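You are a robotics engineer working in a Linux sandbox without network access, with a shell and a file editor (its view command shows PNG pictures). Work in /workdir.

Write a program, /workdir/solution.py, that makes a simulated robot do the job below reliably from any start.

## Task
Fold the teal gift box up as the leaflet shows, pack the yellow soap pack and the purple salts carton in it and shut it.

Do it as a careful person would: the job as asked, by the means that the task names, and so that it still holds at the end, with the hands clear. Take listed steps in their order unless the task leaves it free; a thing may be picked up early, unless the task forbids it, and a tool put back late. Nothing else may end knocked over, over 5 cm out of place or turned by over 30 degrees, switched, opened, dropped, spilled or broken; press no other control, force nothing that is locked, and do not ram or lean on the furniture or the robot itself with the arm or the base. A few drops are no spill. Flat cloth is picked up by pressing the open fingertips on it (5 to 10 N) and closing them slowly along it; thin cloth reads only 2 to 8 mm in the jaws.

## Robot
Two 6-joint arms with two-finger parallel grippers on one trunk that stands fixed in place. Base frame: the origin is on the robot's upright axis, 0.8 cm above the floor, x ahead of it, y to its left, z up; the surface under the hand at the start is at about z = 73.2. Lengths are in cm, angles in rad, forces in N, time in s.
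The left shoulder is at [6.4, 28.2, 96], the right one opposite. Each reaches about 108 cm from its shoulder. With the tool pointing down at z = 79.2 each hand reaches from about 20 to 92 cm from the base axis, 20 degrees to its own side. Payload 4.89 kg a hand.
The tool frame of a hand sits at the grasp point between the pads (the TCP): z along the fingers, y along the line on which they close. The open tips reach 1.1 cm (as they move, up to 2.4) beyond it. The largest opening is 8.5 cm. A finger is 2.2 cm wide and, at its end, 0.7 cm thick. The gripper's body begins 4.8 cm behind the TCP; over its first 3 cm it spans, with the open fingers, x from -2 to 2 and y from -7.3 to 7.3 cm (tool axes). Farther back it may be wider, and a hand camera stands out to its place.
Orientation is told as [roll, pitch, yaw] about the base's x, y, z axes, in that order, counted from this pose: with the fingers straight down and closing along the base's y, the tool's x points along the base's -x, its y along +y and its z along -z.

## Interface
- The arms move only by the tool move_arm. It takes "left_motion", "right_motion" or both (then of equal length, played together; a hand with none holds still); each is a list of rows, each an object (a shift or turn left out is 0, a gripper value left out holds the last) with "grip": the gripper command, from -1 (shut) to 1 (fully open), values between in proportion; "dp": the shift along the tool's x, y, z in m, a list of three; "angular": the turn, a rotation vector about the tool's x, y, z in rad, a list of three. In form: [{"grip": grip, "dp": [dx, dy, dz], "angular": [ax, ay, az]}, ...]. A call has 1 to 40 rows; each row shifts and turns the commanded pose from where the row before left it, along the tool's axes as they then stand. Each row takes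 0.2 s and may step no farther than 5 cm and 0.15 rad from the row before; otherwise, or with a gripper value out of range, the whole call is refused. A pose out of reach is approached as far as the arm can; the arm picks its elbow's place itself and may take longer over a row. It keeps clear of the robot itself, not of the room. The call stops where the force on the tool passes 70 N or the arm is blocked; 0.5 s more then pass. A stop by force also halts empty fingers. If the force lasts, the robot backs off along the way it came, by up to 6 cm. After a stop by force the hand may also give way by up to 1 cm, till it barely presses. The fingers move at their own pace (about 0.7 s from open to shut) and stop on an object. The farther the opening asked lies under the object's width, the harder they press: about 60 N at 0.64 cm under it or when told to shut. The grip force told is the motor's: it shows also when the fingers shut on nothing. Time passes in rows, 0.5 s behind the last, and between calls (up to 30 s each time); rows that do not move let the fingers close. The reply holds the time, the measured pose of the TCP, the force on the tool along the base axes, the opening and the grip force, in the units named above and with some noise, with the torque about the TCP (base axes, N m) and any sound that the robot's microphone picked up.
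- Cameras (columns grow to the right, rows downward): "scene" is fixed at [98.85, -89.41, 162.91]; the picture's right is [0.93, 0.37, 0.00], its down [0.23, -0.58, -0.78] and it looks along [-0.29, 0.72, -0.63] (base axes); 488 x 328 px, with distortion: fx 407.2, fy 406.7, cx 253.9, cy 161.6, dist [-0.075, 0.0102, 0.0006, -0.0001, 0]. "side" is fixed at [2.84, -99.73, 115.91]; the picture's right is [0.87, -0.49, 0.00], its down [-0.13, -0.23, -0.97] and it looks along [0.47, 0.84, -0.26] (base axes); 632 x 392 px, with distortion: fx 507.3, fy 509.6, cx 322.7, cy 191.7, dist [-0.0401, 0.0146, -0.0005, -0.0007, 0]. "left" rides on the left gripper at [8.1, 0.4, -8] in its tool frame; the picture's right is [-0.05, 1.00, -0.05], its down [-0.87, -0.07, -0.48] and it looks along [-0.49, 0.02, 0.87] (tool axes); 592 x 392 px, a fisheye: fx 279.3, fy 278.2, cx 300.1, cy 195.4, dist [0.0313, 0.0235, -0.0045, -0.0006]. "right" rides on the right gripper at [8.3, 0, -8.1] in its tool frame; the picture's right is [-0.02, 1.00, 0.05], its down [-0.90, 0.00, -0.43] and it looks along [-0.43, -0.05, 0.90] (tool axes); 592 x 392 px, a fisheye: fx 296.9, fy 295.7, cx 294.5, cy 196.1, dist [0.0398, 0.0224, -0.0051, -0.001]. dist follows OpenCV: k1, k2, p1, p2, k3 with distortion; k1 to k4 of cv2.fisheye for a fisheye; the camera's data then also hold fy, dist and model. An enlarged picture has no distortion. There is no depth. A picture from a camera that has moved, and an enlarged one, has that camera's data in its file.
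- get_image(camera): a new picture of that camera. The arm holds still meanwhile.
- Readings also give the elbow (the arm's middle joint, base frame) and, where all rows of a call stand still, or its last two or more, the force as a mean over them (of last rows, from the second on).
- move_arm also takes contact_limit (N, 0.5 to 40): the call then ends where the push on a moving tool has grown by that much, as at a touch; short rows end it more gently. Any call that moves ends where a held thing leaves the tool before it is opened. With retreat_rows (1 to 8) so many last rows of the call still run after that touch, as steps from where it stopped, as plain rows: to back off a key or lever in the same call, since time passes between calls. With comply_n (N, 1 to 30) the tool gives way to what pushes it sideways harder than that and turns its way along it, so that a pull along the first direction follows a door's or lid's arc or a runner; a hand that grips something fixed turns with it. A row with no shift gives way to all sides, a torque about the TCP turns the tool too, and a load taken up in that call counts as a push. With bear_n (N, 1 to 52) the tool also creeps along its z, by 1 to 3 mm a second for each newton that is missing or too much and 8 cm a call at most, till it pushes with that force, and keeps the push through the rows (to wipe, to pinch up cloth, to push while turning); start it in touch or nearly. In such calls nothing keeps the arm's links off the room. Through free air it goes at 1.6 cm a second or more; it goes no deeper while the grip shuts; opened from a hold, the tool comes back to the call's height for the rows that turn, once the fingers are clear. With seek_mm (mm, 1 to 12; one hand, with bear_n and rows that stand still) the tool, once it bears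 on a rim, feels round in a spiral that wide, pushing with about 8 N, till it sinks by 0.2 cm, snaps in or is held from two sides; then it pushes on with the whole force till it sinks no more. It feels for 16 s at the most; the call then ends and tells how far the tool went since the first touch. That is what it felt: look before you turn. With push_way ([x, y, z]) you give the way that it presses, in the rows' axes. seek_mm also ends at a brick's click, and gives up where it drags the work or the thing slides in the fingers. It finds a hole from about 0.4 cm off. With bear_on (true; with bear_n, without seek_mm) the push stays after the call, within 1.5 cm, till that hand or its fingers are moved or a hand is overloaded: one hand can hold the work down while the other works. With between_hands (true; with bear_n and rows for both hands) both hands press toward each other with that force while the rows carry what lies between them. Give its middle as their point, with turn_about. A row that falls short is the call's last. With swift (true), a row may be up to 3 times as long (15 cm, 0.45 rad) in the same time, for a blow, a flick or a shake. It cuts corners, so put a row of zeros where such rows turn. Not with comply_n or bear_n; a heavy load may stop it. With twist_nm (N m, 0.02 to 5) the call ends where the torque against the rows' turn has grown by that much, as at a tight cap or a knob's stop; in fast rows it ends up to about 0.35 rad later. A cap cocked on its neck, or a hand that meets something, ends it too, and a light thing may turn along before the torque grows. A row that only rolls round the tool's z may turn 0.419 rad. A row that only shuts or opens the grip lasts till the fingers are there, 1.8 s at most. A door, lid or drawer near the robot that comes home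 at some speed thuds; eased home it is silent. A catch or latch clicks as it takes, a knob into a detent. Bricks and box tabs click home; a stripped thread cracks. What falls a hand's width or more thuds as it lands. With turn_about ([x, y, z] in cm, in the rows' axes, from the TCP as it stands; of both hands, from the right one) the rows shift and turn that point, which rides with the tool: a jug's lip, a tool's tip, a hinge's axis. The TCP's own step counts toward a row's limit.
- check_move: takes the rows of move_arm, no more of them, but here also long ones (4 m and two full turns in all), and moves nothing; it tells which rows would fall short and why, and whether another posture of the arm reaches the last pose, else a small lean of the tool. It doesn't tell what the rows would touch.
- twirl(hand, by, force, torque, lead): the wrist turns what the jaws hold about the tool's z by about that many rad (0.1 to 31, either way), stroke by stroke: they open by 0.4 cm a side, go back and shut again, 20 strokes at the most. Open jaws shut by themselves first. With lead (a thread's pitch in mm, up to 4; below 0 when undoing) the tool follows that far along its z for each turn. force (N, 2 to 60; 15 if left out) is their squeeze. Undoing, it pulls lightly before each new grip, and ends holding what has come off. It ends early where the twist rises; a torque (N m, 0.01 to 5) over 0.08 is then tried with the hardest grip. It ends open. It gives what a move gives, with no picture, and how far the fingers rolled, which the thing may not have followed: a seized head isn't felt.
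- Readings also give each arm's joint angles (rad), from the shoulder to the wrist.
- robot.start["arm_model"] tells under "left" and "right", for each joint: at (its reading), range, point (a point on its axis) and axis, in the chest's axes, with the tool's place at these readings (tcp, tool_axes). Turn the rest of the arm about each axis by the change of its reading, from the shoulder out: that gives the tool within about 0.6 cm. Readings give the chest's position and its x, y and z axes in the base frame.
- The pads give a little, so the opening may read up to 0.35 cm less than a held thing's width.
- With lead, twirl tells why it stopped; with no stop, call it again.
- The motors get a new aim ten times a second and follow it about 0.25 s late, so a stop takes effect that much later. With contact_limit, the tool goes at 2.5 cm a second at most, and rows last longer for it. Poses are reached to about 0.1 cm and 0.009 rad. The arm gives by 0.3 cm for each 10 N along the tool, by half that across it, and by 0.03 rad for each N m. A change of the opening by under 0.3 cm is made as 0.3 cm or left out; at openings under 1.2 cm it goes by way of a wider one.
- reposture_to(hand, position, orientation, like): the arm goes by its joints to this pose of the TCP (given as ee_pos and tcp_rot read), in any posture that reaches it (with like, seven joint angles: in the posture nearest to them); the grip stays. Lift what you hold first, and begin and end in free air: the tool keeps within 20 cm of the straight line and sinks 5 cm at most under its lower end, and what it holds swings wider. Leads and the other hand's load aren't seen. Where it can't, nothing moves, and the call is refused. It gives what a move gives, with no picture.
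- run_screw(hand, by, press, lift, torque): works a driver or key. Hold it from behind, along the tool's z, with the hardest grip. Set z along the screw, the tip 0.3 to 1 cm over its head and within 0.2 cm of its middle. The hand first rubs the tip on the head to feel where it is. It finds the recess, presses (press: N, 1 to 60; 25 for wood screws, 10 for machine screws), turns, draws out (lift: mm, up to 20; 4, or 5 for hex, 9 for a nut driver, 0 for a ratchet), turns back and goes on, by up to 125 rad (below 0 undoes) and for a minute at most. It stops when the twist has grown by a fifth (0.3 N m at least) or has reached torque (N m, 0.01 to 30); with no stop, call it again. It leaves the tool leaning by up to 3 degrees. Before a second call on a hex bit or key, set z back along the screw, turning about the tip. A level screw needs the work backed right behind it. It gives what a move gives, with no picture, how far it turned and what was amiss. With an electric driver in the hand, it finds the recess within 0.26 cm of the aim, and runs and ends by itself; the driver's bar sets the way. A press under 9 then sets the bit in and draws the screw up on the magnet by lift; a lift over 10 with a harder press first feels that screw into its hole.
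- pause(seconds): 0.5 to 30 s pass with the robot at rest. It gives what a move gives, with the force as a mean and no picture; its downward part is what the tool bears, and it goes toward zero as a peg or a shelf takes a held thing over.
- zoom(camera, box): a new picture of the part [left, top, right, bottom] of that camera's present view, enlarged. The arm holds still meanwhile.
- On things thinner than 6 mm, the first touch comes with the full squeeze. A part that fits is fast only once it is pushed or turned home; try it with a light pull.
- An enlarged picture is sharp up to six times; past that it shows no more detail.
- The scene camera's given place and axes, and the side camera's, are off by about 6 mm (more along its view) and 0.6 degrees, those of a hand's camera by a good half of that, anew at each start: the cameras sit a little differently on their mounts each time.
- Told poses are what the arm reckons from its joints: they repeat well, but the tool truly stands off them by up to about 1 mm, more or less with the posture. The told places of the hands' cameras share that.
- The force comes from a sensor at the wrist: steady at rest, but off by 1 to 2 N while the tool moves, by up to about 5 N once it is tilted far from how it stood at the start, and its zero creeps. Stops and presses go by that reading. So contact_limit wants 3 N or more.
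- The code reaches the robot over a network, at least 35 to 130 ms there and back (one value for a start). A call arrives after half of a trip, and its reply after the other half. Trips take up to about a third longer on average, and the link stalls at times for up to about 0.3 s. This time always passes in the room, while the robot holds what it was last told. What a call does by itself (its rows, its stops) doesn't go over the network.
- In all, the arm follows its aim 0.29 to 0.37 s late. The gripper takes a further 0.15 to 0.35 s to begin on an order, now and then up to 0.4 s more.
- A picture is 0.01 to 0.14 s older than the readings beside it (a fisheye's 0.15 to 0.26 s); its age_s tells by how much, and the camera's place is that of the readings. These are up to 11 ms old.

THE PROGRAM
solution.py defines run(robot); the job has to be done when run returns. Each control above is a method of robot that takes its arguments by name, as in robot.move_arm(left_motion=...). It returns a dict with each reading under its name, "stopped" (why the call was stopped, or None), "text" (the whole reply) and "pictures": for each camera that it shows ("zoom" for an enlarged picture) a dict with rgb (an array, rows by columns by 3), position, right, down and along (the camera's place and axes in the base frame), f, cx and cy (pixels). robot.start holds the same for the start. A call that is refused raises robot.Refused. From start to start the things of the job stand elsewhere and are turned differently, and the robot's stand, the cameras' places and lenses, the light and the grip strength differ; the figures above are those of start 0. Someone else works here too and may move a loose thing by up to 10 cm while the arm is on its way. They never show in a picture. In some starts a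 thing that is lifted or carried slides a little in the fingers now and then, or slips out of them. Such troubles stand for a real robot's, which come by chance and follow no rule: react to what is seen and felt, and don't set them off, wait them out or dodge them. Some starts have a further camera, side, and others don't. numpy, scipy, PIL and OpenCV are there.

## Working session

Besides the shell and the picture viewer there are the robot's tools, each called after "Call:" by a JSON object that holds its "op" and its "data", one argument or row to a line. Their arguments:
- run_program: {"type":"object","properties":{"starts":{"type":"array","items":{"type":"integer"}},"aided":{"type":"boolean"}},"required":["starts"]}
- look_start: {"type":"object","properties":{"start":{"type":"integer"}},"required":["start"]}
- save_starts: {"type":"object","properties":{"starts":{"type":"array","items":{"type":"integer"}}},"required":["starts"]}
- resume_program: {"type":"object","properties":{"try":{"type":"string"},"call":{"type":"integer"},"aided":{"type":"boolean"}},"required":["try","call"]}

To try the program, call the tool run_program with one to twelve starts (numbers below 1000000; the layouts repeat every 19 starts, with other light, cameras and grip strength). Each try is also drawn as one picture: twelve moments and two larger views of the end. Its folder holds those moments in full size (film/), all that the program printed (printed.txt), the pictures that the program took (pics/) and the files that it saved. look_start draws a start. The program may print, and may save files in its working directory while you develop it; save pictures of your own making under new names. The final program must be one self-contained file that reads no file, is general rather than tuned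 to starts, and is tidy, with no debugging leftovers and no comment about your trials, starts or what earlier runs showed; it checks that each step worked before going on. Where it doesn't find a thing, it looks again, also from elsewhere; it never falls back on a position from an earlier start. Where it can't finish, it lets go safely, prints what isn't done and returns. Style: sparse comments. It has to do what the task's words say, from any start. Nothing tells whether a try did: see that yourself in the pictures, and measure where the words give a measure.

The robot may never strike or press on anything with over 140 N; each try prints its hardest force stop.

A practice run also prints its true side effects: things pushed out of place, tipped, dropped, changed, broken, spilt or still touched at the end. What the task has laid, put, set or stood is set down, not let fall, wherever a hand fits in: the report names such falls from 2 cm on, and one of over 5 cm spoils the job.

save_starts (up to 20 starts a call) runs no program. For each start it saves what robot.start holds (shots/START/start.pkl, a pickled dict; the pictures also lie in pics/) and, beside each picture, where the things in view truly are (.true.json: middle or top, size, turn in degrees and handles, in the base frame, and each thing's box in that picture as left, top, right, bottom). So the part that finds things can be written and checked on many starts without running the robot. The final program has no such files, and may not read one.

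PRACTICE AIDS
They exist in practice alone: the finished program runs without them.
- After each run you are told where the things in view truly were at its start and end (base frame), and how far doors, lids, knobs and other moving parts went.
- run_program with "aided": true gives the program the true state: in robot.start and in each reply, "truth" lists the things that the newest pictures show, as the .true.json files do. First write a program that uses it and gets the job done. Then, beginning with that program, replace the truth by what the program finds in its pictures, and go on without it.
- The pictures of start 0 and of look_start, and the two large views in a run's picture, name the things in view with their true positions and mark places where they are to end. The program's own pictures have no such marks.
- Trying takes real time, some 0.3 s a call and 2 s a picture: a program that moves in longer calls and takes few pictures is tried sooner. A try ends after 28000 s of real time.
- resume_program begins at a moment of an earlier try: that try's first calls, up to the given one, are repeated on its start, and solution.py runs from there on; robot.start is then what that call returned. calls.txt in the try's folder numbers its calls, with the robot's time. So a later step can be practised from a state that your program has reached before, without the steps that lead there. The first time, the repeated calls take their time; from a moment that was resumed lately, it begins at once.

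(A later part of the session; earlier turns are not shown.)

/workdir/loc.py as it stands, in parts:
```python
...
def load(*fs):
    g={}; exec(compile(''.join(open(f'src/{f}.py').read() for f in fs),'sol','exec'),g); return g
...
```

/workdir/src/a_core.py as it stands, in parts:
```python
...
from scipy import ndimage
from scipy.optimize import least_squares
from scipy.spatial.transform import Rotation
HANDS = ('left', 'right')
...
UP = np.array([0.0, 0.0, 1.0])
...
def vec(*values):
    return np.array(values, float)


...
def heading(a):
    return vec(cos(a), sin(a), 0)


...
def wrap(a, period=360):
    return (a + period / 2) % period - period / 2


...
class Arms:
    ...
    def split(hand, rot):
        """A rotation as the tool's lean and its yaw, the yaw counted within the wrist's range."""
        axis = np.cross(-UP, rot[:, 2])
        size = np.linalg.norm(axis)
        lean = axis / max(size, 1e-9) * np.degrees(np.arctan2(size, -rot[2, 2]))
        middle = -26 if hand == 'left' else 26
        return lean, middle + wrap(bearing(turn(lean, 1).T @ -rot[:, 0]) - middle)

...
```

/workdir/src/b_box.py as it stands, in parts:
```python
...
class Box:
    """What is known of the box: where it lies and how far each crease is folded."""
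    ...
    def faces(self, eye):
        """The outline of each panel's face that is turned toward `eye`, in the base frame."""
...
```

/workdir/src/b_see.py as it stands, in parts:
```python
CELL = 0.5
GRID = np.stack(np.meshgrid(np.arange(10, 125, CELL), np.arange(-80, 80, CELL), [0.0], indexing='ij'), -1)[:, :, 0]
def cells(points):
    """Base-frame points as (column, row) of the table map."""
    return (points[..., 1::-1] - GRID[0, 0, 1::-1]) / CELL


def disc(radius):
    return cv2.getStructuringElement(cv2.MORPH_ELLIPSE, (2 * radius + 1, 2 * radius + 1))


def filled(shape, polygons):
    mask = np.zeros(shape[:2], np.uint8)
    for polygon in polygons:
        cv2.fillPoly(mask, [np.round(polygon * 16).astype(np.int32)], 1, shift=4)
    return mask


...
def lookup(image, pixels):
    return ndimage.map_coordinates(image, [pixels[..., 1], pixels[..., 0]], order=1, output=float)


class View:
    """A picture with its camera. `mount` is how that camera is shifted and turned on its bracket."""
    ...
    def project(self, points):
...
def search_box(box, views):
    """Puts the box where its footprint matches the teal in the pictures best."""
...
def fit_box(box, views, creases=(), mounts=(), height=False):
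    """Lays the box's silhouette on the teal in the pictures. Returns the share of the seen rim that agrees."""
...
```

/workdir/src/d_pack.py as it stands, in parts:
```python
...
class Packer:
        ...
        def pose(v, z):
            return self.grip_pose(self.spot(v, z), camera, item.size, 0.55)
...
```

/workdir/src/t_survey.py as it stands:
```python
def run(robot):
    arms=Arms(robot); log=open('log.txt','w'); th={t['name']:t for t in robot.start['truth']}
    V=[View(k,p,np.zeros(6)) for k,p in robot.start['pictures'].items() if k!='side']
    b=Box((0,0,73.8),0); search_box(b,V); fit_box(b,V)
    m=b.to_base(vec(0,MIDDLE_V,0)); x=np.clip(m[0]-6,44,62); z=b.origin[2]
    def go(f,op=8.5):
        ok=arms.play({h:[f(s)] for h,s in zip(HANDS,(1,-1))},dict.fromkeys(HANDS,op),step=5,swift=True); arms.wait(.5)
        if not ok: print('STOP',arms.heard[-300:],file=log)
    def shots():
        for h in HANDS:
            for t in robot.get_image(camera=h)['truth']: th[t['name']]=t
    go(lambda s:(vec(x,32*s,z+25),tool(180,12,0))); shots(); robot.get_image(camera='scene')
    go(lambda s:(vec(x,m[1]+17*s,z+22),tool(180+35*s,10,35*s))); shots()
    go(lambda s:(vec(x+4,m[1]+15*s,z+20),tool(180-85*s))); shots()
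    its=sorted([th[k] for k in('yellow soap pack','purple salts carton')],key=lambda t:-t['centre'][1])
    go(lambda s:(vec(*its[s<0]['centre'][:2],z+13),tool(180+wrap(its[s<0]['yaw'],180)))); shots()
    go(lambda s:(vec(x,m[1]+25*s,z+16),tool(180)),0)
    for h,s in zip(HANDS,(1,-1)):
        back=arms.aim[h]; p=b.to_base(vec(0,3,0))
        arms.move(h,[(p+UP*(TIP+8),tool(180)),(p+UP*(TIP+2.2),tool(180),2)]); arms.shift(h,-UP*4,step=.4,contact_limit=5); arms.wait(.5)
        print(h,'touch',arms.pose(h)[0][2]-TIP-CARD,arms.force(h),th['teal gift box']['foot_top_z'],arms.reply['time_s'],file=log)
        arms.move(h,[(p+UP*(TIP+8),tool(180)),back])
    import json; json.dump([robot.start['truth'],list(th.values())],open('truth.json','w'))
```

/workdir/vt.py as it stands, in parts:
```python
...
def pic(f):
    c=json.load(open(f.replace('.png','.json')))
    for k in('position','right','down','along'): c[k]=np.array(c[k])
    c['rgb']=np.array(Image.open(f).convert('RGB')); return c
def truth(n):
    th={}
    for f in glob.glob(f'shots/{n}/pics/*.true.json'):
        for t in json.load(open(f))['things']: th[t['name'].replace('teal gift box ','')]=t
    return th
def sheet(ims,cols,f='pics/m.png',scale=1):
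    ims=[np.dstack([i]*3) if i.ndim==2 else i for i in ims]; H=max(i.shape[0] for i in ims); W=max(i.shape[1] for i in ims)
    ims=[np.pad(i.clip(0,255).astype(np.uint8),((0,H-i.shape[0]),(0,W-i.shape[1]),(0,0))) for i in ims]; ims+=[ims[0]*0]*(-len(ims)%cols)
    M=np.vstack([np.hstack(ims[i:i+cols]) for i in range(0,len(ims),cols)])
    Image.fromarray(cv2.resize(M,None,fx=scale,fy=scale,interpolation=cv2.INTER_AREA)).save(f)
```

```bash
cd /workdir; ls runs/033_start11/pics | grep png | tr '\n' ' '; cat >> vt.py <<'E'
def true_box(things):
    """least squares over all flat pivots"""
    P={'left lid wing':(-6.71,20.1),'right lid wing':(6.71,20.1),'lid':(0,12.98),'lid flap':(0,27.28),'back wall':(0,7.65),'front wall':(0,-7.65),'wall top':(0,-12.96),'inner wall':(0,-13.63),'left side':(-7.15,0),'right side':(7.15,0)}
    a,b=[],[]
    for t in things:
        n=t['name'].replace('teal gift box ','')
        if n in P and 'pivot' in t: a.append(P[n]); b.append(t['pivot'][:2])
        if n=='teal gift box': a.append((0,0)); b.append(t['centre'][:2])
    a=np.array(a)@[1,1j]; b=np.array(b)@[1,1j]; r=np.sum((b-b.mean())*np.conj(a-a.mean())); r/=abs(r); o=b.mean()-r*a.mean()
    return vec(o.real,o.imag,np.degrees(np.angle(r)))
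E
python3 - <<'E'
exec(open('vt.py').read())
for n in (11,12,15,18):
    d=f'runs/033_start{n}'; T=json.load(open(d+'/truth.json')); tb=true_box(T[0]+T[1]); z=float(open(d+'/log.txt').read().split()[2])+.04
    fs=sorted(glob.glob(d+'/pics/*left.png')+glob.glob(d+'/pics/*right.png'))
    for sub,hh in(([0,1,2,3,4,5,6,7],1),([0,1,2,3,4,5,6,7],0),([0,1,2,3,6,7],0),([2,3,6,7],0),([2,3,4,5,6,7],0)):
        M={h:np.zeros(6) for h in HANDS}; t0=time.time()
        V=[View(f[:-4].split('_')[-1],pic(f),M[f[:-4].split('_')[-1]]) for f in fs]; S=[V[i] for i in sub]
        b=Box((0,0,z),0); search_box(b,S); q=fit_box(b,S,mounts=list(M.values()),height=bool(hh))
        e=[]
        for v in V[2:8]:
            c=Box(b.origin,b.yaw); fit_box(c,[v]); e.append(np.hypot(*(c.origin[:2]-tb[:2])))
        print(n,round(q,2),b.origin-np.r_[tb[:2],z],round(wrap(b.yaw-tb[2]),2),M['left'],M['right'],round(time.time()-t0,1),np.array(e))
E
```

```text
000_left.png 000_right.png 000_scene.png 000_side.png 003_left.png 004_right.png 005_scene.png 008_left.png 009_right.png 013_left.png 014_right.png 017_left.png 018_right.png 11 0.99 [ 0.05  0.03 -0.08] 0.03 [ 0.25  0.07  0.57 -0.19  0.11  0.26] [ 0.11  0.04 -0.05 -0.07 -0.41  0.09] 1.4 [0.04 0.09 0.06 0.11 0.03 0.08]
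11 0.99 [0.05 0.03 0.  ] 0.03 [ 0.26  0.1   0.5  -0.19  0.11  0.26] [ 0.11  0.07 -0.13 -0.08 -0.4   0.09] 1.2 [0.04 0.1  0.06 0.12 0.03 0.07]
11 0.99 [0.04 0.04 0.  ] 0.02 [ 0.27  0.07  0.52 -0.16  0.12  0.26] [ 0.14  0.07 -0.12 -0.06 -0.4   0.09] 1.0 [0.06 0.13 0.06 0.15 0.05 0.06]
11 0.99 [0.05 0.07 0.  ] 0.17 [ 0.25  0.03  0.5  -0.12  0.09  0.41] [ 0.13  0.01 -0.09  0.07 -0.41  0.19] 0.8 [0.09 0.09 0.09 0.12 0.08 0.08]
11 0.99 [0.06 0.05 0.  ] 0.14 [ 0.25  0.07  0.5  -0.17  0.1   0.36] [ 0.11  0.05 -0.12 -0.04 -0.4   0.2 ] 1.0 [0.07 0.06 0.09 0.1  0.06 0.07]
12 1.0 [ 0.13  0.07 -0.44] -0.1 [-0.27  0.21  0.45 -0.03  0.09 -0.06] [ 0.18  0.03  0.13 -0.08 -0.09  0.03] 1.2 [0.13 0.13 0.18 0.12 0.14 0.11]
12 1.0 [0.14 0.08 0.  ] -0.08 [-0.28  0.34  0.04  0.04  0.06 -0.04] [ 0.17  0.26 -0.27 -0.08 -0.1   0.08] 1.2 [0.17 0.18 0.2  0.15 0.17 0.11]
12 1.0 [0.13 0.09 0.  ] 0.04 [-0.29  0.46  0.03 -0.13  0.07  0.06] [ 0.06  0.27 -0.23 -0.07 -0.23  0.14] 1.0 [0.19 0.17 0.25 0.11 0.17 0.13]
12 1.0 [0.17 0.11 0.  ] 0.08 [-0.24  0.53 -0.05 -0.23  0.08  0.04] [ 0.03  0.24 -0.26  0.02 -0.2   0.14] 0.8 [0.2  0.18 0.23 0.11 0.2  0.19]
12 1.0 [0.15 0.07 0.  ] -0.12 [-0.31  0.44  0.02 -0.11  0.02 -0.15] [ 0.17  0.23 -0.28 -0.05 -0.07  0.06] 1.0 [0.16 0.19 0.19 0.15 0.17 0.12]
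15 1.0 [-0.01  0.09 -0.33] 0.15 [ 0.02 -0.02  0.37  0.42 -0.4   0.41] [ 0.16 -0.51  0.01 -0.02 -0.06 -0.03] 1.2 [0.13 0.08 0.09 0.08 0.11 0.08]
15 1.0 [-0.01  0.09  0.  ] 0.13 [ 0.03  0.1   0.05  0.45 -0.41  0.37] [ 0.13 -0.38 -0.29 -0.   -0.07 -0.02] 1.1 [0.12 0.07 0.1  0.09 0.13 0.07]
15 1.0 [-0.04  0.1   0.  ] 0.1 [ 0.03  0.15  0.1   0.38 -0.4   0.35] [ 0.23 -0.25 -0.26 -0.16 -0.01 -0.01] 1.0 [0.13 0.06 0.12 0.15 0.12 0.11]
15 1.0 [-0.02  0.14  0.  ] 0.16 [ 0.04  0.14  0.1   0.37 -0.39  0.39] [ 0.21 -0.21 -0.27 -0.17 -0.02 -0.  ] 0.8 [0.14 0.08 0.12 0.17 0.14 0.14]
15 1.0 [0.01 0.1  0.  ] 0.17 [ 0.05  0.12  0.04  0.42 -0.38  0.4 ] [ 0.14 -0.34 -0.34 -0.05 -0.05  0.03] 1.0 [0.12 0.1  0.11 0.09 0.13 0.07]
18 1.0 [ 0.03 -0.1  -0.29] -0.0 [ 0.01  0.13 -0.1  -0.31  0.1  -0.09] [ 0.12 -0.15  0.08  0.23  0.15 -0.08] 1.2 [0.09 0.17 0.08 0.11 0.1  0.12]
18 1.0 [ 0.03 -0.1   0.  ] 0.04 [ 0.01  0.21 -0.35 -0.29  0.11 -0.09] [ 0.11 -0.05 -0.16  0.24  0.12 -0.03] 1.1 [0.09 0.17 0.08 0.13 0.07 0.13]
18 1.0 [ 0.03 -0.11  0.  ] 0.0 [ 0.01  0.27 -0.35 -0.35  0.11 -0.11] [ 0.13 -0.   -0.16  0.18  0.13 -0.05] 1.0 [0.09 0.16 0.08 0.14 0.09 0.12]
18 1.0 [ 0.05 -0.13  0.  ] -0.09 [ 0.05  0.32 -0.37 -0.38  0.16 -0.19] [ 0.12  0.02 -0.21  0.11  0.14 -0.12] 0.8 [0.11 0.14 0.08 0.13 0.12 0.15]
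18 1.0 [ 0.04 -0.11  0.  ] -0.0 [ 0.02  0.24 -0.38 -0.32  0.12 -0.13] [ 0.11 -0.04 -0.21  0.21  0.14 -0.06] 1.0 [0.1  0.16 0.08 0.13 0.09 0.14]
```

```bash
cd /workdir && python3 - <<'E'
exec(open('vt.py').read())
ims=[]
for n in (11,12,15,18):
    d=f'runs/033_start{n}'; z=float(open(d+'/log.txt').read().split()[2])
    fs=sorted(glob.glob(d+'/pics/*.png'))
    for f in [fs[i] for i in (4,5,6,7,9,10)]:
        v=View('',pic(f),np.zeros(6)); px=v.project(GRID+UP*z).astype(np.float32)
        ims.append(cv2.remap(v.rgb,px[...,0],px[...,1],cv2.INTER_LINEAR)[::-1,::-1])
sheet(ims,6,scale=.75)
E
```

```text
(no output)
```

View /workdir/pics/m.png

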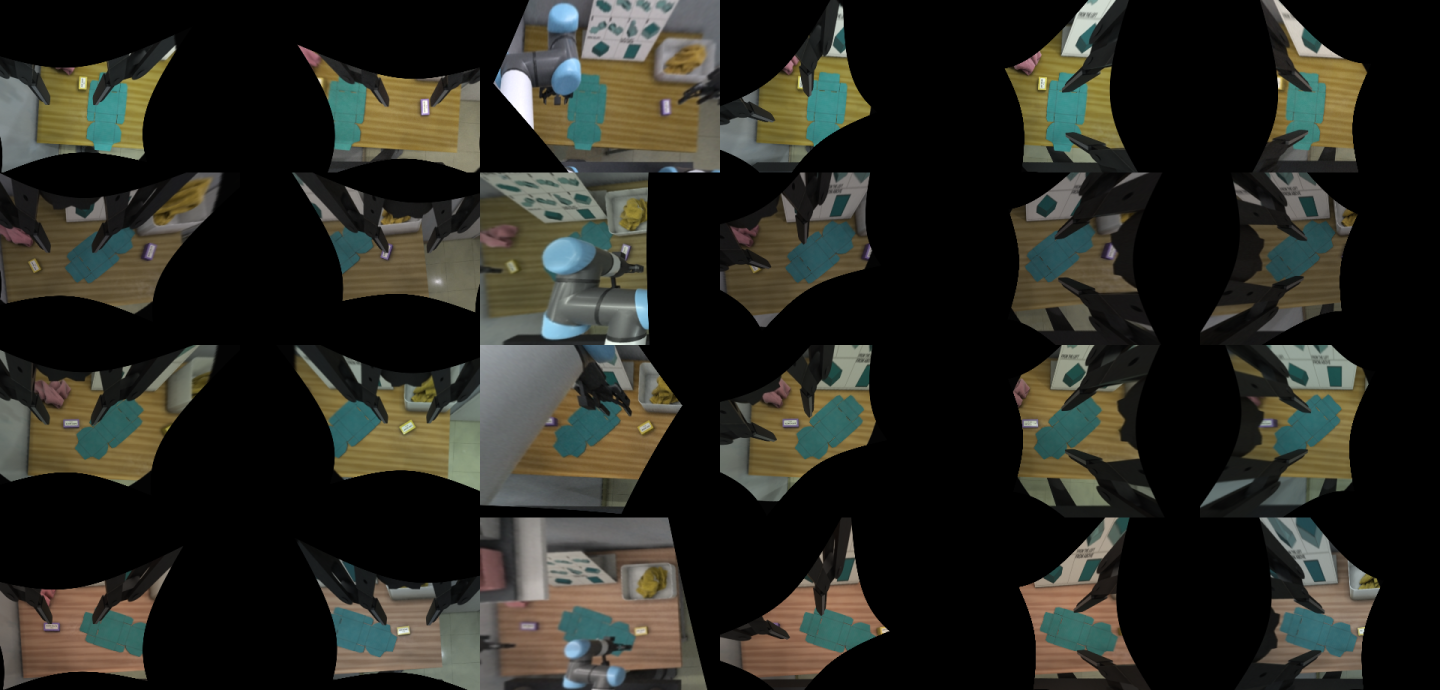

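```bash
cd /workdir && cat > /tmp/t.py <<'E'
exec(open('vt.py').read())
def bare_table(box,views):
    footprint=filled(GRID.shape,[cells(f) for f in box.faces(box.origin+UP*50)])
    around=cv2.dilate(footprint,disc(16))>cv2.dilate(footprint,disc(4))
    votes=np.zeros(GRID.shape[:2])
    for v in views:
        px=v.project(GRID+UP*box.origin[2]).astype(np.float32)
        im=np.log(cv2.GaussianBlur(cv2.remap(v.rgb,px,None,cv2.INTER_LINEAR),(0,0),1)+1)
        seen=around&(lookup(v.vote,px)<-.9)
        if seen.sum()<200: continue
        d=im-np.median(im[seen],0)
        votes+=(np.abs(d[...,0]-d[...,1])<.06)&(np.abs(d[...,1]-d[...,2])<.11)&(np.abs(d[...,1]+.08)<.4)
    return votes,footprint
ims=[]
for n in (11,12,15,18):
    d=f'runs/033_start{n}'; z=float(open(d+'/log.txt').read().split()[2])
    fs=sorted(glob.glob(d+'/pics/*.png'))
    V=[View('',pic(fs[i]),np.zeros(6)) for i in (0,1,2,4,5,9,10)]
    b=Box((0,0,z),0); search_box(b,V); fit_box(b,V)
    votes,fp=bare_table(b,V)
    ims.append(np.dstack([(votes>0)*120+(votes>1)*130,(votes>1)*250,fp*255])[::-1,::-1])
sheet(ims,4)
E
python3 /tmp/t.py
```

```text
(no output)
```

View /workdir/pics/m.png

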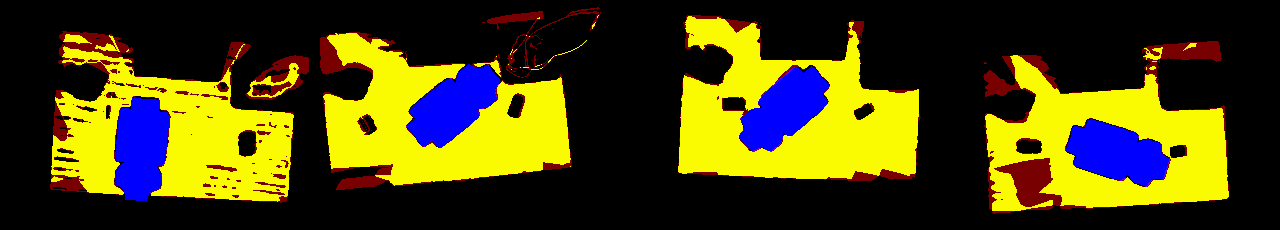

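```bash
cd /workdir && cat > /tmp/t.py <<'E'
exec(open('vt.py').read())
ims=[]
for n in (11,12,15,18):
    d=f'runs/033_start{n}'; T=json.load(open(d+'/truth.json'))[1]
    its=sorted([t for t in T if t['name'][:6] in('purple',) or t['name']=='yellow soap pack'],key=lambda t:-t['centre'][1])
    fs=sorted(glob.glob(d+'/pics/*.png'))
    for f,t in zip(fs[-2:],its):
        v=View('',pic(f),np.zeros(6)); a,b=np.meshgrid(np.arange(-7.5,7.5,.05),np.arange(-5,5,.05))
        P=vec(*t['centre'][:2],t['foot_top_z'][1])+a[...,None]*heading(t['yaw'])+b[...,None]*heading(t['yaw']-90)
        ims.append(cv2.remap(v.picture['rgb'],v.project(P).astype(np.float32),None,cv2.INTER_LINEAR)); print(t['size'])
sheet(ims,4)
S=[]
for n in range(39):
    t=truth(n); S.append((t.get('yellow soap pack',{}).get('size'),t.get('purple salts carton',{}).get('size')))
print(sorted({(tuple(a),tuple(b)) for a,b in S if a and b}))
E
python3 /tmp/t.py
```

```text
[7.9, 5.0, 1.8]
[10.0, 5.0, 1.9]
[8.0, 5.1, 1.9]
[10.0, 5.0, 1.9]
[10.0, 5.0, 1.9]
[9.0, 5.7, 1.8]
[10.0, 5.0, 1.9]
[7.9, 5.0, 1.8]
[((7.9, 5.0, 1.8), (10.0, 5.0, 1.9)), ((8.0, 5.1, 1.9), (10.0, 5.0, 1.9)), ((8.0, 5.1, 2.0), (10.0, 5.0, 1.9)), ((8.1, 5.1, 1.9), (10.0, 5.0, 1.9)), ((8.2, 5.2, 1.9), (10.0, 5.0, 1.9)), ((8.4, 5.3, 1.9), (10.0, 5.0, 1.9)), ((8.4, 5.3, 2.0), (10.0, 5.0, 1.9)), ((8.6, 5.4, 1.8), (10.0, 5.0, 1.9)), ((8.6, 5.4, 1.9), (10.0, 5.0, 1.9)), ((8.7, 5.5, 1.9), (10.0, 5.0, 1.9)), ((8.7, 5.5, 2.0), (10.0, 5.0, 1.9)), ((8.7, 5.6, 1.9), (10.0, 5.0, 1.9)), ((8.8, 5.6, 2.0), (10.0, 5.0, 1.9)), ((8.9, 5.7, 1.8), (10.0, 5.0, 1.9)), ((9.0, 5.7, 1.8), (10.0, 5.0, 1.9)), ((9.1, 5.8, 2.0), (10.0, 5.0, 1.9))]
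```

View /workdir/pics/m.png

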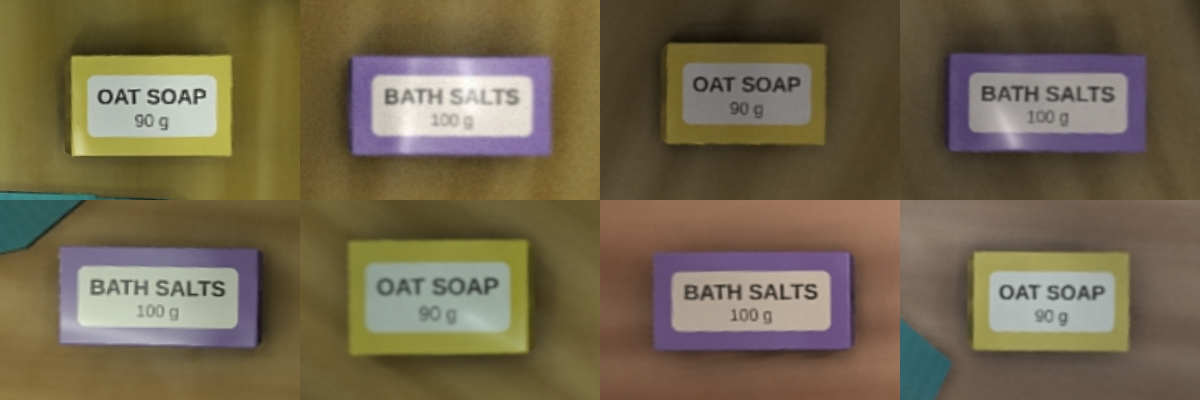

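```bash
cd /workdir && sed -i 's/from scipy.optimize import least_squares/from scipy.optimize import least_squares, minimize/' src/a_core.py && cat > src/b_item.py <<'E'


SOAP, SALTS = 'soap pack', 'salts carton'
PACK_HEIGHT = 1.9
LABEL_SHARE = vec(0.8, 0.61)
SQUARE = np.array([(1, 1), (-1, 1), (-1, -1), (1, -1)], float)
SIDES = np.array([(s, t) if across else (t, s) for across in (0, 1) for s in (1, -1) for t in np.linspace(-0.75, 0.75, 13)])


def spread(points, place, yaw):
    """Points given along and across the heading `yaw`, as points of the base frame around `place`."""
    return place + points @ np.array([heading(yaw), heading(yaw + 90)])


class Pack:
    def __init__(self, name, top, yaw, size):
        self.name, self.top, self.yaw, self.size = name, top, yaw, size

    def outline(self, margin=0.0):
        return spread(SQUARE * (self.size / 2 + margin), self.top, self.yaw)


def read_label(view, white, top, yaw):
    """Fits a rectangle to a white label and tells the pack by the colour around it. Returns the contrast too."""
    def ring(values, gap):
        return view.project(spread(SIDES * values[3:] + np.trunc(SIDES) * gap, vec(*values[:2], top[2]), values[2]))

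    def steps(values, gap):
        return lookup(white, ring(values, -gap)) - lookup(white, ring(values, gap))

    values = vec(*top[:2], yaw, 3.7, 1.6)
    for gap in (0.6, 0.2):
        simplex = np.vstack([values, values + gap * np.diag([1, 1, 12, 1, 0.5])])
        values = minimize(lambda v: -steps(v, gap).mean() - steps(v, gap / 2).mean(), values, method='Nelder-Mead',
                          options={'initial_simplex': simplex, 'xatol': 0.02}).x
    rim, label = (np.log([np.median(lookup(channel, ring(values, gap))) + 1 for channel in view.rgb.transpose(2, 0, 1)])
                  for gap in (0.5, -0.4))
    red, green, blue = rim - label
    size = 2 * values[3:] / LABEL_SHARE
    name = None
    if 6.5 < size[0] < 11.8 and 4 < size[1] < 6.8:
        if blue - green > 0.15 and red > green:
            name = SALTS
        elif blue - green < -0.12 and green > -0.42 and abs(red - green - 0.06) < 0.14:
            name = SOAP
    return Pack(name, vec(*values[:2], top[2]), values[2], size), np.median(steps(values, 0.4).reshape(4, -1), 1).min()


def find_packs(views, z):
    """The packs whose tops lie near the height z, each as the nearest camera that shows it well sees it."""
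    def kernel(half, yaw):
        return filled((27, 27), [spread(SQUARE * half, 0, yaw)[:, 1::-1] / CELL + 13])

    found, yaws = {}, range(0, 180, 15)
    for view in views:
        white = np.log(view.rgb.min(2))
        chart = cv2.morphologyEx(lookup(white, view.project(GRID + UP * z)).astype(np.float32), cv2.MORPH_CLOSE, disc(2))
        scores = np.array([cv2.erode(chart, kernel((2.2, 0.4), yaw))
                           - cv2.dilate(chart, kernel((5.4, 3.0), yaw) - kernel((4.9, 2.5), yaw)) for yaw in yaws])
        best = scores.max(0)
        for _ in range(4):
            row, column = np.unravel_index(best.argmax(), best.shape)
            if best[row, column] < 0.05:
                break
            cv2.circle(best, (int(column), int(row)), 7, 0, -1)
            pack, contrast = read_label(view, white, GRID[row, column] + UP * z, yaws[scores[:, row, column].argmax()])
            merit = contrast / np.linalg.norm(view.eye - pack.top)
            if pack.name and contrast > 0.13 and merit > found.get(pack.name, (0,))[0]:
                found[pack.name] = merit, pack
    return {name: pack for name, (_, pack) in found.items()}


def bare_table(box, packs, views):
    """A map of where the table's top shows or only the job's own things lie on it."""
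    own = filled(GRID.shape, [cells(face) for face in box.faces(box.origin + UP * 50)])
    around = cv2.dilate(own, disc(16)) > cv2.dilate(own, disc(4))
    bare = cv2.dilate(own, disc(1)) | filled(GRID.shape, [cells(pack.outline(1.5)) for pack in packs])
    for view in views:
        pixels = view.project(GRID + UP * box.origin[2]).astype(np.float32)
        colour = np.log(cv2.GaussianBlur(cv2.remap(view.rgb, pixels, None, cv2.INTER_LINEAR), (0, 0), 1) + 1)
        sample = around & (lookup(view.vote, pixels) < -0.9)
        if sample.sum() > 200:
            red, green, blue = (colour - np.median(colour[sample], 0)).transpose(2, 0, 1)
            alike = (np.abs(red - green) < 0.06) & (np.abs(green - blue) < 0.12) & (np.abs(green + 0.08) < 0.4)
            bare |= cv2.morphologyEx(alike.astype(np.uint8), cv2.MORPH_OPEN, disc(1))
    bare = cv2.morphologyEx(cv2.morphologyEx(bare, cv2.MORPH_CLOSE, disc(3)), cv2.MORPH_OPEN, disc(10))
    regions = cv2.connectedComponents(bare)[1]
    bare = regions == np.bincount(regions[own > 0]).argmax()
    _, regions, stats, _ = cv2.connectedComponentsWithStats((~bare).astype(np.uint8))
    return bare | (stats[regions, cv2.CC_STAT_AREA] < 24)
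E
cat > /tmp/t.py <<'E'
exec(open('vt.py').read())
NM={SOAP:'yellow soap pack',SALTS:'purple salts carton'}
def rep(P,t):
    o=''
    for k in (SOAP,SALTS):
        if k in P: p=P[k]; q=t[NM[k]]; o+=f" {k[:4]} {np.hypot(*(p.top-q['centre'])[:2]):.1f} {wrap(p.yaw-q['yaw'],180):.0f} {np.round(p.size-q['size'][:2],2)}"
        else: o+=f' {k[:4]} -'
    return o
for n in (11,12,15,18):
    d=f'runs/033_start{n}'; z=float(open(d+'/log.txt').read().split()[2]); t=truth(n)
    fs=sorted(glob.glob(d+'/pics/*.png')); o=str(n)
    for sub in((4,5,9,10),(11,12)):
        t0=time.time(); o+=' |'+rep(find_packs([View('',pic(fs[i]),np.zeros(6)) for i in sub],z+1.9),t)
    print(o,time.time()-t0)
import collections; C=collections.Counter()
for n in range(39):
    s=pickle.load(open(f'shots/{n}/start.pkl','rb')); t=dict(truth((n+19)%38),**truth(n)); o=str(n)
    for k,p in s['pictures'].items():
        if k=='side': continue
        P=find_packs([View(k,p,np.zeros(6))],t[NM[SOAP]]['foot_top_z'][1]); vis={x['name'] for x in json.load(open(f'shots/{n}/pics/000_{k}.true.json'))['things']}
        for m in (SOAP,SALTS):
            if m in P:
                e=np.hypot(*(P[m].top-t[NM[m]]['centre'])[:2]); C[k,m,'ok' if e<3.5 else 'FALSE']+=1
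                if e>=3.5: print(n,k,m,'false',P[m].top)
            elif NM[m] in vis:
                C[k,m,'miss']+=1
                if k!='scene': print(n,k,m,'miss',View(k,p,np.zeros(6)).project(np.array(t[NM[m]]['centre'])).round(),end='; ')
print(sorted(C.items()))
E
python3 /tmp/t.py
```

```text
11 | soap 0.2 0 [2.16 0.15] salt - | soap - salt - 0.3288748264312744
12 | soap 0.6 -0 [0.18 0.14] salt - | soap 0.8 -1 [0.09 1.65] salt 0.6 -0 [-0.06  1.53] 0.7586660385131836
15 | soap 0.3 1 [1.22 0.19] salt 0.7 -1 [-0.2   0.27] | soap 0.7 0 [0.15 0.16] salt - 0.6009609699249268
18 | soap - salt - | soap 0.1 -0 [-0.01  0.01] salt 0.0 0 [0.03 0.  ] 0.3666350841522217
0 right soap pack miss [201. 251.]; 0 right salts carton miss [631. 183.]; 0 left soap pack miss [ 26. 248.]; 1 right soap pack miss [604. 185.]; 1 right salts carton miss [216. 164.]; 1 left salts carton miss [-30. 228.]; 2 right soap pack miss [571. 197.]; 2 right salts carton miss [325. 142.]; 2 left soap pack miss [374. 186.]; 3 right soap pack miss [637. 146.]; 3 right salts carton miss [281. 131.]; 3 left salts carton miss [ 12. 169.]; 4 scene soap pack false [ 61.12 -34.7   75.3 ]
4 right soap pack miss [585. 159.]; 4 right salts carton miss [171.  90.]; 4 left salts carton miss [-29. 133.]; 5 right soap pack false [ 56.23 -30.34  76.5 ]
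5 right salts carton miss [100.  33.]; 5 left soap pack miss [307. 174.]; 5 left salts carton miss [  2. 200.]; 6 right soap pack miss [601. 183.]; 6 left salts carton miss [-30. 232.]; 7 right salts carton miss [679.  61.]; 7 left soap pack miss [-18. 232.]; 7 left salts carton miss [244. 138.]; 8 right soap pack miss [559. 160.]; 8 left salts carton miss [-77. 177.]; 9 right soap pack miss [581. 131.]; 9 right salts carton miss [196. 149.]; 9 left salts carton miss [ 40. 141.]; 10 right salts carton miss [592. 186.]; 10 left soap pack miss [ 25. 212.]; 11 right soap pack miss [565. 193.]; 11 right salts carton miss [96. 94.]; 11 left salts carton miss [-48. 125.]; 12 right soap pack miss [613. 149.]; 12 left salts carton miss [ 35. 220.]; 13 right salts carton miss [615. 118.]; 13 left soap pack miss [-29. 145.]; 14 right salts carton miss [543. 224.]; 14 left soap pack false [70.69 38.6  76.4 ]
14 left salts carton miss [365. 149.]; 15 right salts carton miss [550. 191.]; 15 left soap pack false [71.15 31.64 76.4 ]
15 left salts carton miss [374. 228.]; 16 left soap pack miss [-12. 172.]; 16 left salts carton miss [312. 166.]; 17 scene soap pack false [ 57.25 -29.14  76.3 ]
17 right soap pack miss [611. 148.]; 17 right salts carton miss [213. 191.]; 17 left salts carton miss [-12. 164.]; 18 right salts carton miss [622. 107.]; 18 left soap pack miss [-44.  65.]; 18 left salts carton miss [372.  54.]; 19 right soap pack miss [194. 265.]; 19 right salts carton miss [631. 210.]; 19 left soap pack miss [-16. 167.]; 20 right soap pack false [ 73.68 -35.08  75.5 ]
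20 right salts carton miss [304. 228.]; 20 left salts carton miss [ 44. 223.]; 21 right salts carton miss [242. 131.]; 21 left salts carton miss [-27. 111.]; 22 right soap pack miss [590. 203.]; 23 scene soap pack false [ 63.17 -35.95  75.3 ]
23 right soap pack miss [590. 155.]; 23 right salts carton miss [213. 154.]; 23 left salts carton miss [-51. 143.]; 24 right soap pack miss [567.  77.]; 24 left salts carton miss [-23. 202.]; 25 right soap pack miss [668. 288.]; 25 right salts carton miss [445. 352.]; 25 left soap pack miss [375. 294.]; 25 left salts carton miss [ -4. 297.]; 26 right soap pack miss [186. 216.]; 26 right salts carton miss [620. 153.]; 26 left soap pack miss [  1. 213.]; 26 left salts carton miss [293. 130.]; 27 right soap pack miss [593. 137.]; 27 left salts carton miss [-27. 227.]; 28 right soap pack miss [600. 182.]; 28 left salts carton miss [ -3. 161.]; 29 left soap pack miss [ 12. 201.]; 30 right soap pack miss [567. 134.]; 30 right salts carton miss [177.  46.]; 30 left salts carton miss [-27. 108.]; 31 right soap pack false [ 70.67 -18.8   76.6 ]
31 right salts carton miss [186. 222.]; 31 left salts carton miss [  1. 199.]; 32 right salts carton miss [616. 166.]; 32 left soap pack miss [-10. 126.]; 33 right soap pack miss [176. 270.]; 34 right soap pack miss [288. 165.]; 34 right salts carton miss [597. 217.]; 34 left soap pack miss [-43. 178.]; 34 left salts carton miss [277. 152.]; 35 right salts carton miss [593. 229.]; 35 left soap pack miss [-22. 182.]; 36 right salts carton miss [205. 184.]; 36 left salts carton miss [ -7. 127.]; 37 right salts carton miss [615. 108.]; 37 left soap pack miss [-37. 165.]; 38 right salts carton miss [638. 132.]; 38 left soap pack false [58.13 42.46 75.3 ]
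38 left salts carton miss [342. 101.]; [(('left', 'salts carton', 'miss'), 28), (('left', 'salts carton', 'ok'), 11), (('left', 'soap pack', 'FALSE'), 3), (('left', 'soap pack', 'miss'), 16), (('left', 'soap pack', 'ok'), 20), (('right', 'salts carton', 'miss'), 29), (('right', 'salts carton', 'ok'), 10), (('right', 'soap pack', 'FALSE'), 3), (('right', 'soap pack', 'miss'), 22), (('right', 'soap pack', 'ok'), 14), (('scene', 'salts carton', 'miss'), 35), (('scene', 'salts carton', 'ok'), 4), (('scene', 'soap pack', 'FALSE'), 3), (('scene', 'soap pack', 'miss'), 28), (('scene', 'soap pack', 'ok'), 8)]
```

```bash
cd /workdir && python3 - <<'E'
s=open('src/b_item.py').read()
a=s.index('def read_label'); b=s.index('def bare_table')
s=s[:a]+'''def read_label(view, name, top, yaw):
    """Fits the pack's white label near this pose. Returns its contrast, 0 if the colour around it is wrong, and the pack."""
    def ring(values, gap):
        half = LABEL_SHARE * SIZES[name] * values[3] / 2
        return view.project(spread(SIDES * half + np.trunc(SIDES) * gap, vec(*values[:2], top[2]), values[2]))

    def steps(values, gap):
        return lookup(pale, ring(values, -gap)) - lookup(pale, ring(values, gap))

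    channels = np.log(view.rgb.transpose(2, 0, 1))
    pale = channels[2 if name == SOAP else 1].copy()
    values = vec(*top[:2], yaw, 1)
    for gap in (0.6, 0.2):
        simplex = np.vstack([values, values + gap * np.diag([1, 1, 12, 0.1])])
        values = minimize(lambda v: 5 * max(0, abs(v[3] - 1) - 0.1) - steps(v, gap).mean() - steps(v, gap / 2).mean(), values,
                          method='Nelder-Mead', options={'initial_simplex': simplex, 'xatol': 0.01}).x
    rim, label = (np.median([lookup(channel, ring(values, gap)) for channel in channels], 1) for gap in (0.5, -0.35))
    red, green, blue = rim - label
    if name == SOAP:
        fits = blue - green < -0.1 and green > -0.34 and abs(red - green - 0.06) < 0.14
    else:
        fits = blue - green > 0.08 and green < -0.3 and red > green
    contrast = np.median(steps(values, 0.45).reshape(4, -1), 1).clip(None, 0.9)
    return fits * np.sort(contrast)[:2].mean(), Pack(name, vec(*values[:2], top[2]), values[2], SIZES[name] * values[3])


def find_packs(views, z):
    """The packs whose tops lie near the height z, each as the nearest camera that shows it well sees it."""
    def kernel(half, yaw):
        return filled((27, 27), [spread(SQUARE * half, 0, yaw)[:, 1::-1] / CELL + 13])

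    found, yaws = {}, range(0, 180, 15)
    for view in views:
        chart = lookup(np.log(view.rgb.min(2)), view.project(GRID + UP * z)).astype(np.float32)
        chart = cv2.morphologyEx(chart, cv2.MORPH_CLOSE, disc(2))
        scores = np.array([cv2.erode(chart, kernel((2.2, 0.4), yaw))
                           - cv2.dilate(chart, kernel((5.2, 2.9), yaw) - kernel((4.6, 2.3), yaw)) for yaw in yaws])
        best = cv2.GaussianBlur(scores.max(0), (0, 0), 0.7)
        for _ in range(4):
            row, column = np.unravel_index(best.argmax(), best.shape)
            if best[row, column] < 0.03:
                break
            cv2.circle(best, (int(column), int(row)), 7, 0, -1)
            for name in SIZES:
                contrast, pack = read_label(view, name, GRID[row, column] + UP * z, yaws[scores[:, row, column].argmax()])
                merit = contrast / np.linalg.norm(view.eye - pack.top)
                if contrast > 0.13 and merit > found.get(name, (0,))[0]:
                    found[name] = merit, pack
    return {name: pack for name, (_, pack) in found.items()}


'''+s[b:]
s=s.replace("PACK_HEIGHT = 1.9\n","SIZES = {SOAP: vec(8.5, 5.4), SALTS: vec(10, 5)}\nPACK_HEIGHT = 1.9\n")
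open('src/b_item.py','w').write(s)
t=open('/tmp/t.py').read()
t=t.replace("elif NM[m] in vis:","elif NM[m] in vis and 45<View(k,p,np.zeros(6)).project(np.array(t[NM[m]]['centre']))[0]<547:")
open('/tmp/t.py','w').write(t)
E
python3 /tmp/t.py
```

```text
11 | soap 0.2 0 [1.15 0.75] salt 0.7 -0 [1.  0.5] | soap 0.6 -0 [1.06 0.69] salt 0.3 -0 [0.11 0.05] 0.2852482795715332
12 | soap 0.6 -0 [0.2  0.11] salt 75.3 46 [0.06 0.03] | soap 0.4 -0 [0.1  0.05] salt 0.2 -0 [-0.05 -0.03] 0.8752319812774658
15 | soap 0.5 0 [0.19 0.14] salt 0.4 -1 [0.15 0.07] | soap 0.7 0 [0.15 0.12] salt 0.9 -1 [1.12 0.56] 0.7820472717285156
18 | soap 75.1 -10 [1.45 0.94] salt 0.0 0 [0.11 0.06] | soap 0.1 -0 [-0.02  0.  ] salt 0.0 0 [-0.02 -0.01] 0.27773547172546387
0 right salts carton false [ 69.67 -27.06  75.3 ]
1 left salts carton false [66.6  37.78 75.5 ]
6 left salts carton false [68.03 45.67 76.4 ]
7 right salts carton false [ 72.15 -25.49  74.8 ]
7 left salts carton miss [244. 138.]; 10 scene salts carton false [ 56.78 -26.69  75.4 ]
10 right salts carton false [ 57.13 -25.99  75.4 ]
11 scene soap pack false [ 96.93 -47.24  76.  ]
11 left soap pack miss [271. 216.]; 12 left salts carton false [61.69 56.15 76.6 ]
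13 right salts carton false [ 58.85 -30.97  76.7 ]
14 right salts carton false [ 69.47 -29.77  76.4 ]
16 right salts carton false [ 65.42 -36.12  76.7 ]
18 right salts carton false [ 49.95 -29.16  76.1 ]
19 scene salts carton false [ 70.94 -26.91  75.3 ]
19 right soap pack miss [194. 265.]; 21 left salts carton false [64.98 30.7  75.8 ]
25 right salts carton miss [445. 352.]; 25 left soap pack miss [375. 294.]; 26 right salts carton false [ 70.61 -23.4   74.8 ]
29 scene salts carton false [ 57.43 -29.68  75.4 ]
30 left salts carton false [67.22 26.17 76.  ]
31 right soap pack false [ 73.27 -19.16  76.6 ]
31 left salts carton false [61.67 54.85 76.6 ]
33 right soap pack miss [176. 270.]; 37 scene salts carton false [ 50.81 -28.91  76.1 ]
37 right salts carton false [ 49.39 -29.11  76.1 ]
[(('left', 'salts carton', 'FALSE'), 6), (('left', 'salts carton', 'miss'), 1), (('left', 'salts carton', 'ok'), 21), (('left', 'soap pack', 'miss'), 2), (('left', 'soap pack', 'ok'), 22), (('right', 'salts carton', 'FALSE'), 9), (('right', 'salts carton', 'miss'), 1), (('right', 'salts carton', 'ok'), 24), (('right', 'soap pack', 'FALSE'), 1), (('right', 'soap pack', 'miss'), 2), (('right', 'soap pack', 'ok'), 19), (('scene', 'salts carton', 'FALSE'), 4), (('scene', 'salts carton', 'miss'), 6), (('scene', 'salts carton', 'ok'), 29), (('scene', 'soap pack', 'FALSE'), 1), (('scene', 'soap pack', 'miss'), 11), (('scene', 'soap pack', 'ok'), 27)]
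```

```bash
cd /workdir && python3 - <<'E'
s=open('src/b_item.py').read()
a=s.index('def read_label'); b=s.index('def find_packs')
s=s[:a]+'''def read_label(view, top, yaw):
    """Fits a white label in a coloured border near this pose. Returns how clear it is, and the pack."""
    def colours(values, share, gap):
        points = spread(SIDES * share * SIZES[name] * values[3] / 2 + np.trunc(SIDES) * gap, vec(*values[:2], top[2]), values[2])
        pixels = view.project(points)
        return np.array([lookup(channel, pixels) for channel in channels])

    def steps(values, share, gap):
        return blend @ (colours(values, share, -gap) - colours(values, share, gap))

    def misfit(values, gap):
        return 5 * max(0, abs(values[3] - 1) - 0.12) + np.mean(steps(values, 1, gap) / 2 - steps(values, LABEL_SHARE, gap))

    channels, values, name = np.log(view.rgb.transpose(2, 0, 1)).copy(), vec(*top[:2], yaw, 1), SALTS
    red, green, blue = np.hstack([colours(values, share, 0) for share in (0.7, 0.8, 0.9, 1)])
    if np.mean((blue - green > 0.13) & (red > green)) < 0.2:
        name = SOAP
    blend = vec(0, -0.9, 1) if name == SOAP else vec(0, 1, -0.5)
    for gap in (0.55, 0.2):
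        simplex = np.vstack([values, values + gap * np.diag([1, 1, 12, -0.1])])
        values = minimize(misfit, values, (gap,), 'Nelder-Mead', options={'initial_simplex': simplex, 'xatol': 0.01}).x
    red, green, blue = np.median((colours(values, LABEL_SHARE, 0.5) - colours(values, LABEL_SHARE, -0.35)).reshape(3, 4, -1), 2)
    fits = name == SALTS or (np.median(blue - green) < -0.1 and green.min() > -0.45 and abs(np.median(red - green) - 0.06) < 0.14)
    contrast = np.median(steps(values, LABEL_SHARE, 0.45).reshape(4, -1), 1).clip(None, 0.7)
    return fits * np.sort(contrast)[:2].mean(), Pack(name, vec(*values[:2], top[2]), values[2], SIZES[name] * values[3])


'''+s[b:]
a=s.index('            for name in SIZES:'); b=s.index('    return {name: pack')
s=s[:a]+'''            contrast, pack = read_label(view, GRID[row, column] + UP * z, yaws[scores[:, row, column].argmax()])
            merit = contrast / np.linalg.norm(view.eye - pack.top)
            if contrast > 0.1 and merit > found.get(pack.name, (0,))[0]:
                found[pack.name] = merit, pack
'''+s[b:]
open('src/b_item.py','w').write(s)
E
python3 /tmp/t.py
```

```text
11 | soap 0.2 -0 [0.63 0.42] salt 0.4 0 [0.65 0.33] | soap 0.3 -0 [0.21 0.15] salt 0.3 -0 [0.31 0.15] 0.18175220489501953
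12 | soap 0.6 -0 [0.51 0.3 ] salt 1.2 1 [1.2 0.6] | soap 0.4 -0 [0.09 0.04] salt 0.2 0 [0.12 0.06] 0.48659849166870117
15 | soap 0.5 0 [0.45 0.3 ] salt 0.4 -1 [0.34 0.17] | soap 0.6 1 [0.25 0.18] salt 0.8 -1 [1.05 0.52] 0.49479031562805176
18 | soap - salt 0.1 0 [0.38 0.19] | soap 0.1 -0 [0.02 0.03] salt 0.1 0 [0.1  0.05] 0.1936359405517578
4 left soap pack miss [285. 104.]; 11 left soap pack miss [271. 216.]; 14 right soap pack miss [194. 217.]; 15 left soap pack miss [ 69. 226.]; 16 right soap pack miss [240. 206.]; 19 right soap pack miss [194. 265.]; 20 scene soap pack false [64.09 35.79 75.5 ]
25 right salts carton miss [445. 352.]; 25 left soap pack miss [375. 294.]; 30 left soap pack miss [255. 183.]; 33 left soap pack miss [ 52. 240.]; 35 right soap pack miss [207. 205.]; 38 left salts carton miss [342. 101.]; [(('left', 'salts carton', 'miss'), 1), (('left', 'salts carton', 'ok'), 22), (('left', 'soap pack', 'miss'), 6), (('left', 'soap pack', 'ok'), 19), (('right', 'salts carton', 'miss'), 1), (('right', 'salts carton', 'ok'), 26), (('right', 'soap pack', 'miss'), 4), (('right', 'soap pack', 'ok'), 19), (('scene', 'salts carton', 'miss'), 6), (('scene', 'salts carton', 'ok'), 33), (('scene', 'soap pack', 'FALSE'), 1), (('scene', 'soap pack', 'miss'), 25), (('scene', 'soap pack', 'ok'), 13)]
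```

```bash
cd /workdir && cat > /tmp/t2.py <<'E'
exec(open('vt.py').read())
NM={SOAP:'yellow soap pack',SALTS:'purple salts carton'}
ims=[];ims2=[]
for n,f,m in [(4,'left',SOAP),(11,'left',SOAP),(14,'right',SOAP),(16,'right',SOAP),(30,'left',SOAP),(35,'right',SOAP),(38,'left',SALTS),(18,'runs/033_start18/pics/004_right.png',SOAP),(15,'runs/033_start15/pics/017_left.png',SALTS)]:
    t=dict(truth((n+19)%38),**truth(n))[NM[m]]; v=View('',pic(f if '/' in f else f'shots/{n}/pics/000_{f}.png'),np.zeros(6))
    a,b=np.meshgrid(np.arange(-7.5,7.5,.1),np.arange(-5,5,.1)); top=vec(*t['centre'][:2],t['foot_top_z'][1])
    P=top+a[...,None]*heading(t['yaw'])+b[...,None]*heading(t['yaw']-90)
    im=cv2.remap(v.rgb,v.project(P).astype(np.float32),None,cv2.INTER_LINEAR); ims.append(im); ims2.append(im.min(2))
    c,p=read_label(v,top,t['yaw']); print(n,round(c,2),p.name,p.size,t['size'])
sheet(ims+ims2,9)
E
python3 /tmp/t2.py
```

```text
4 0.0 soap pack [9.26 5.89] [8.0, 5.1, 1.9]
11 0.0 soap pack [9.03 5.74] [7.9, 5.0, 1.8]
14 0.0 soap pack [8.95 5.68] [8.4, 5.3, 2.0]
16 0.0 soap pack [9.13 5.8 ] [8.2, 5.2, 1.9]
30 0.0 soap pack [8.39 5.33] [7.9, 5.0, 1.8]
35 0.0 soap pack [9.41 5.98] [8.2, 5.2, 1.9]
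38 -0.0 soap pack [8.03 5.1 ] [10.0, 5.0, 1.9]
18 0.0 soap pack [8.69 5.52] [7.9, 5.0, 1.8]
15 0.13 salts carton [10.99  5.5 ] [10.0, 5.0, 1.9]
```

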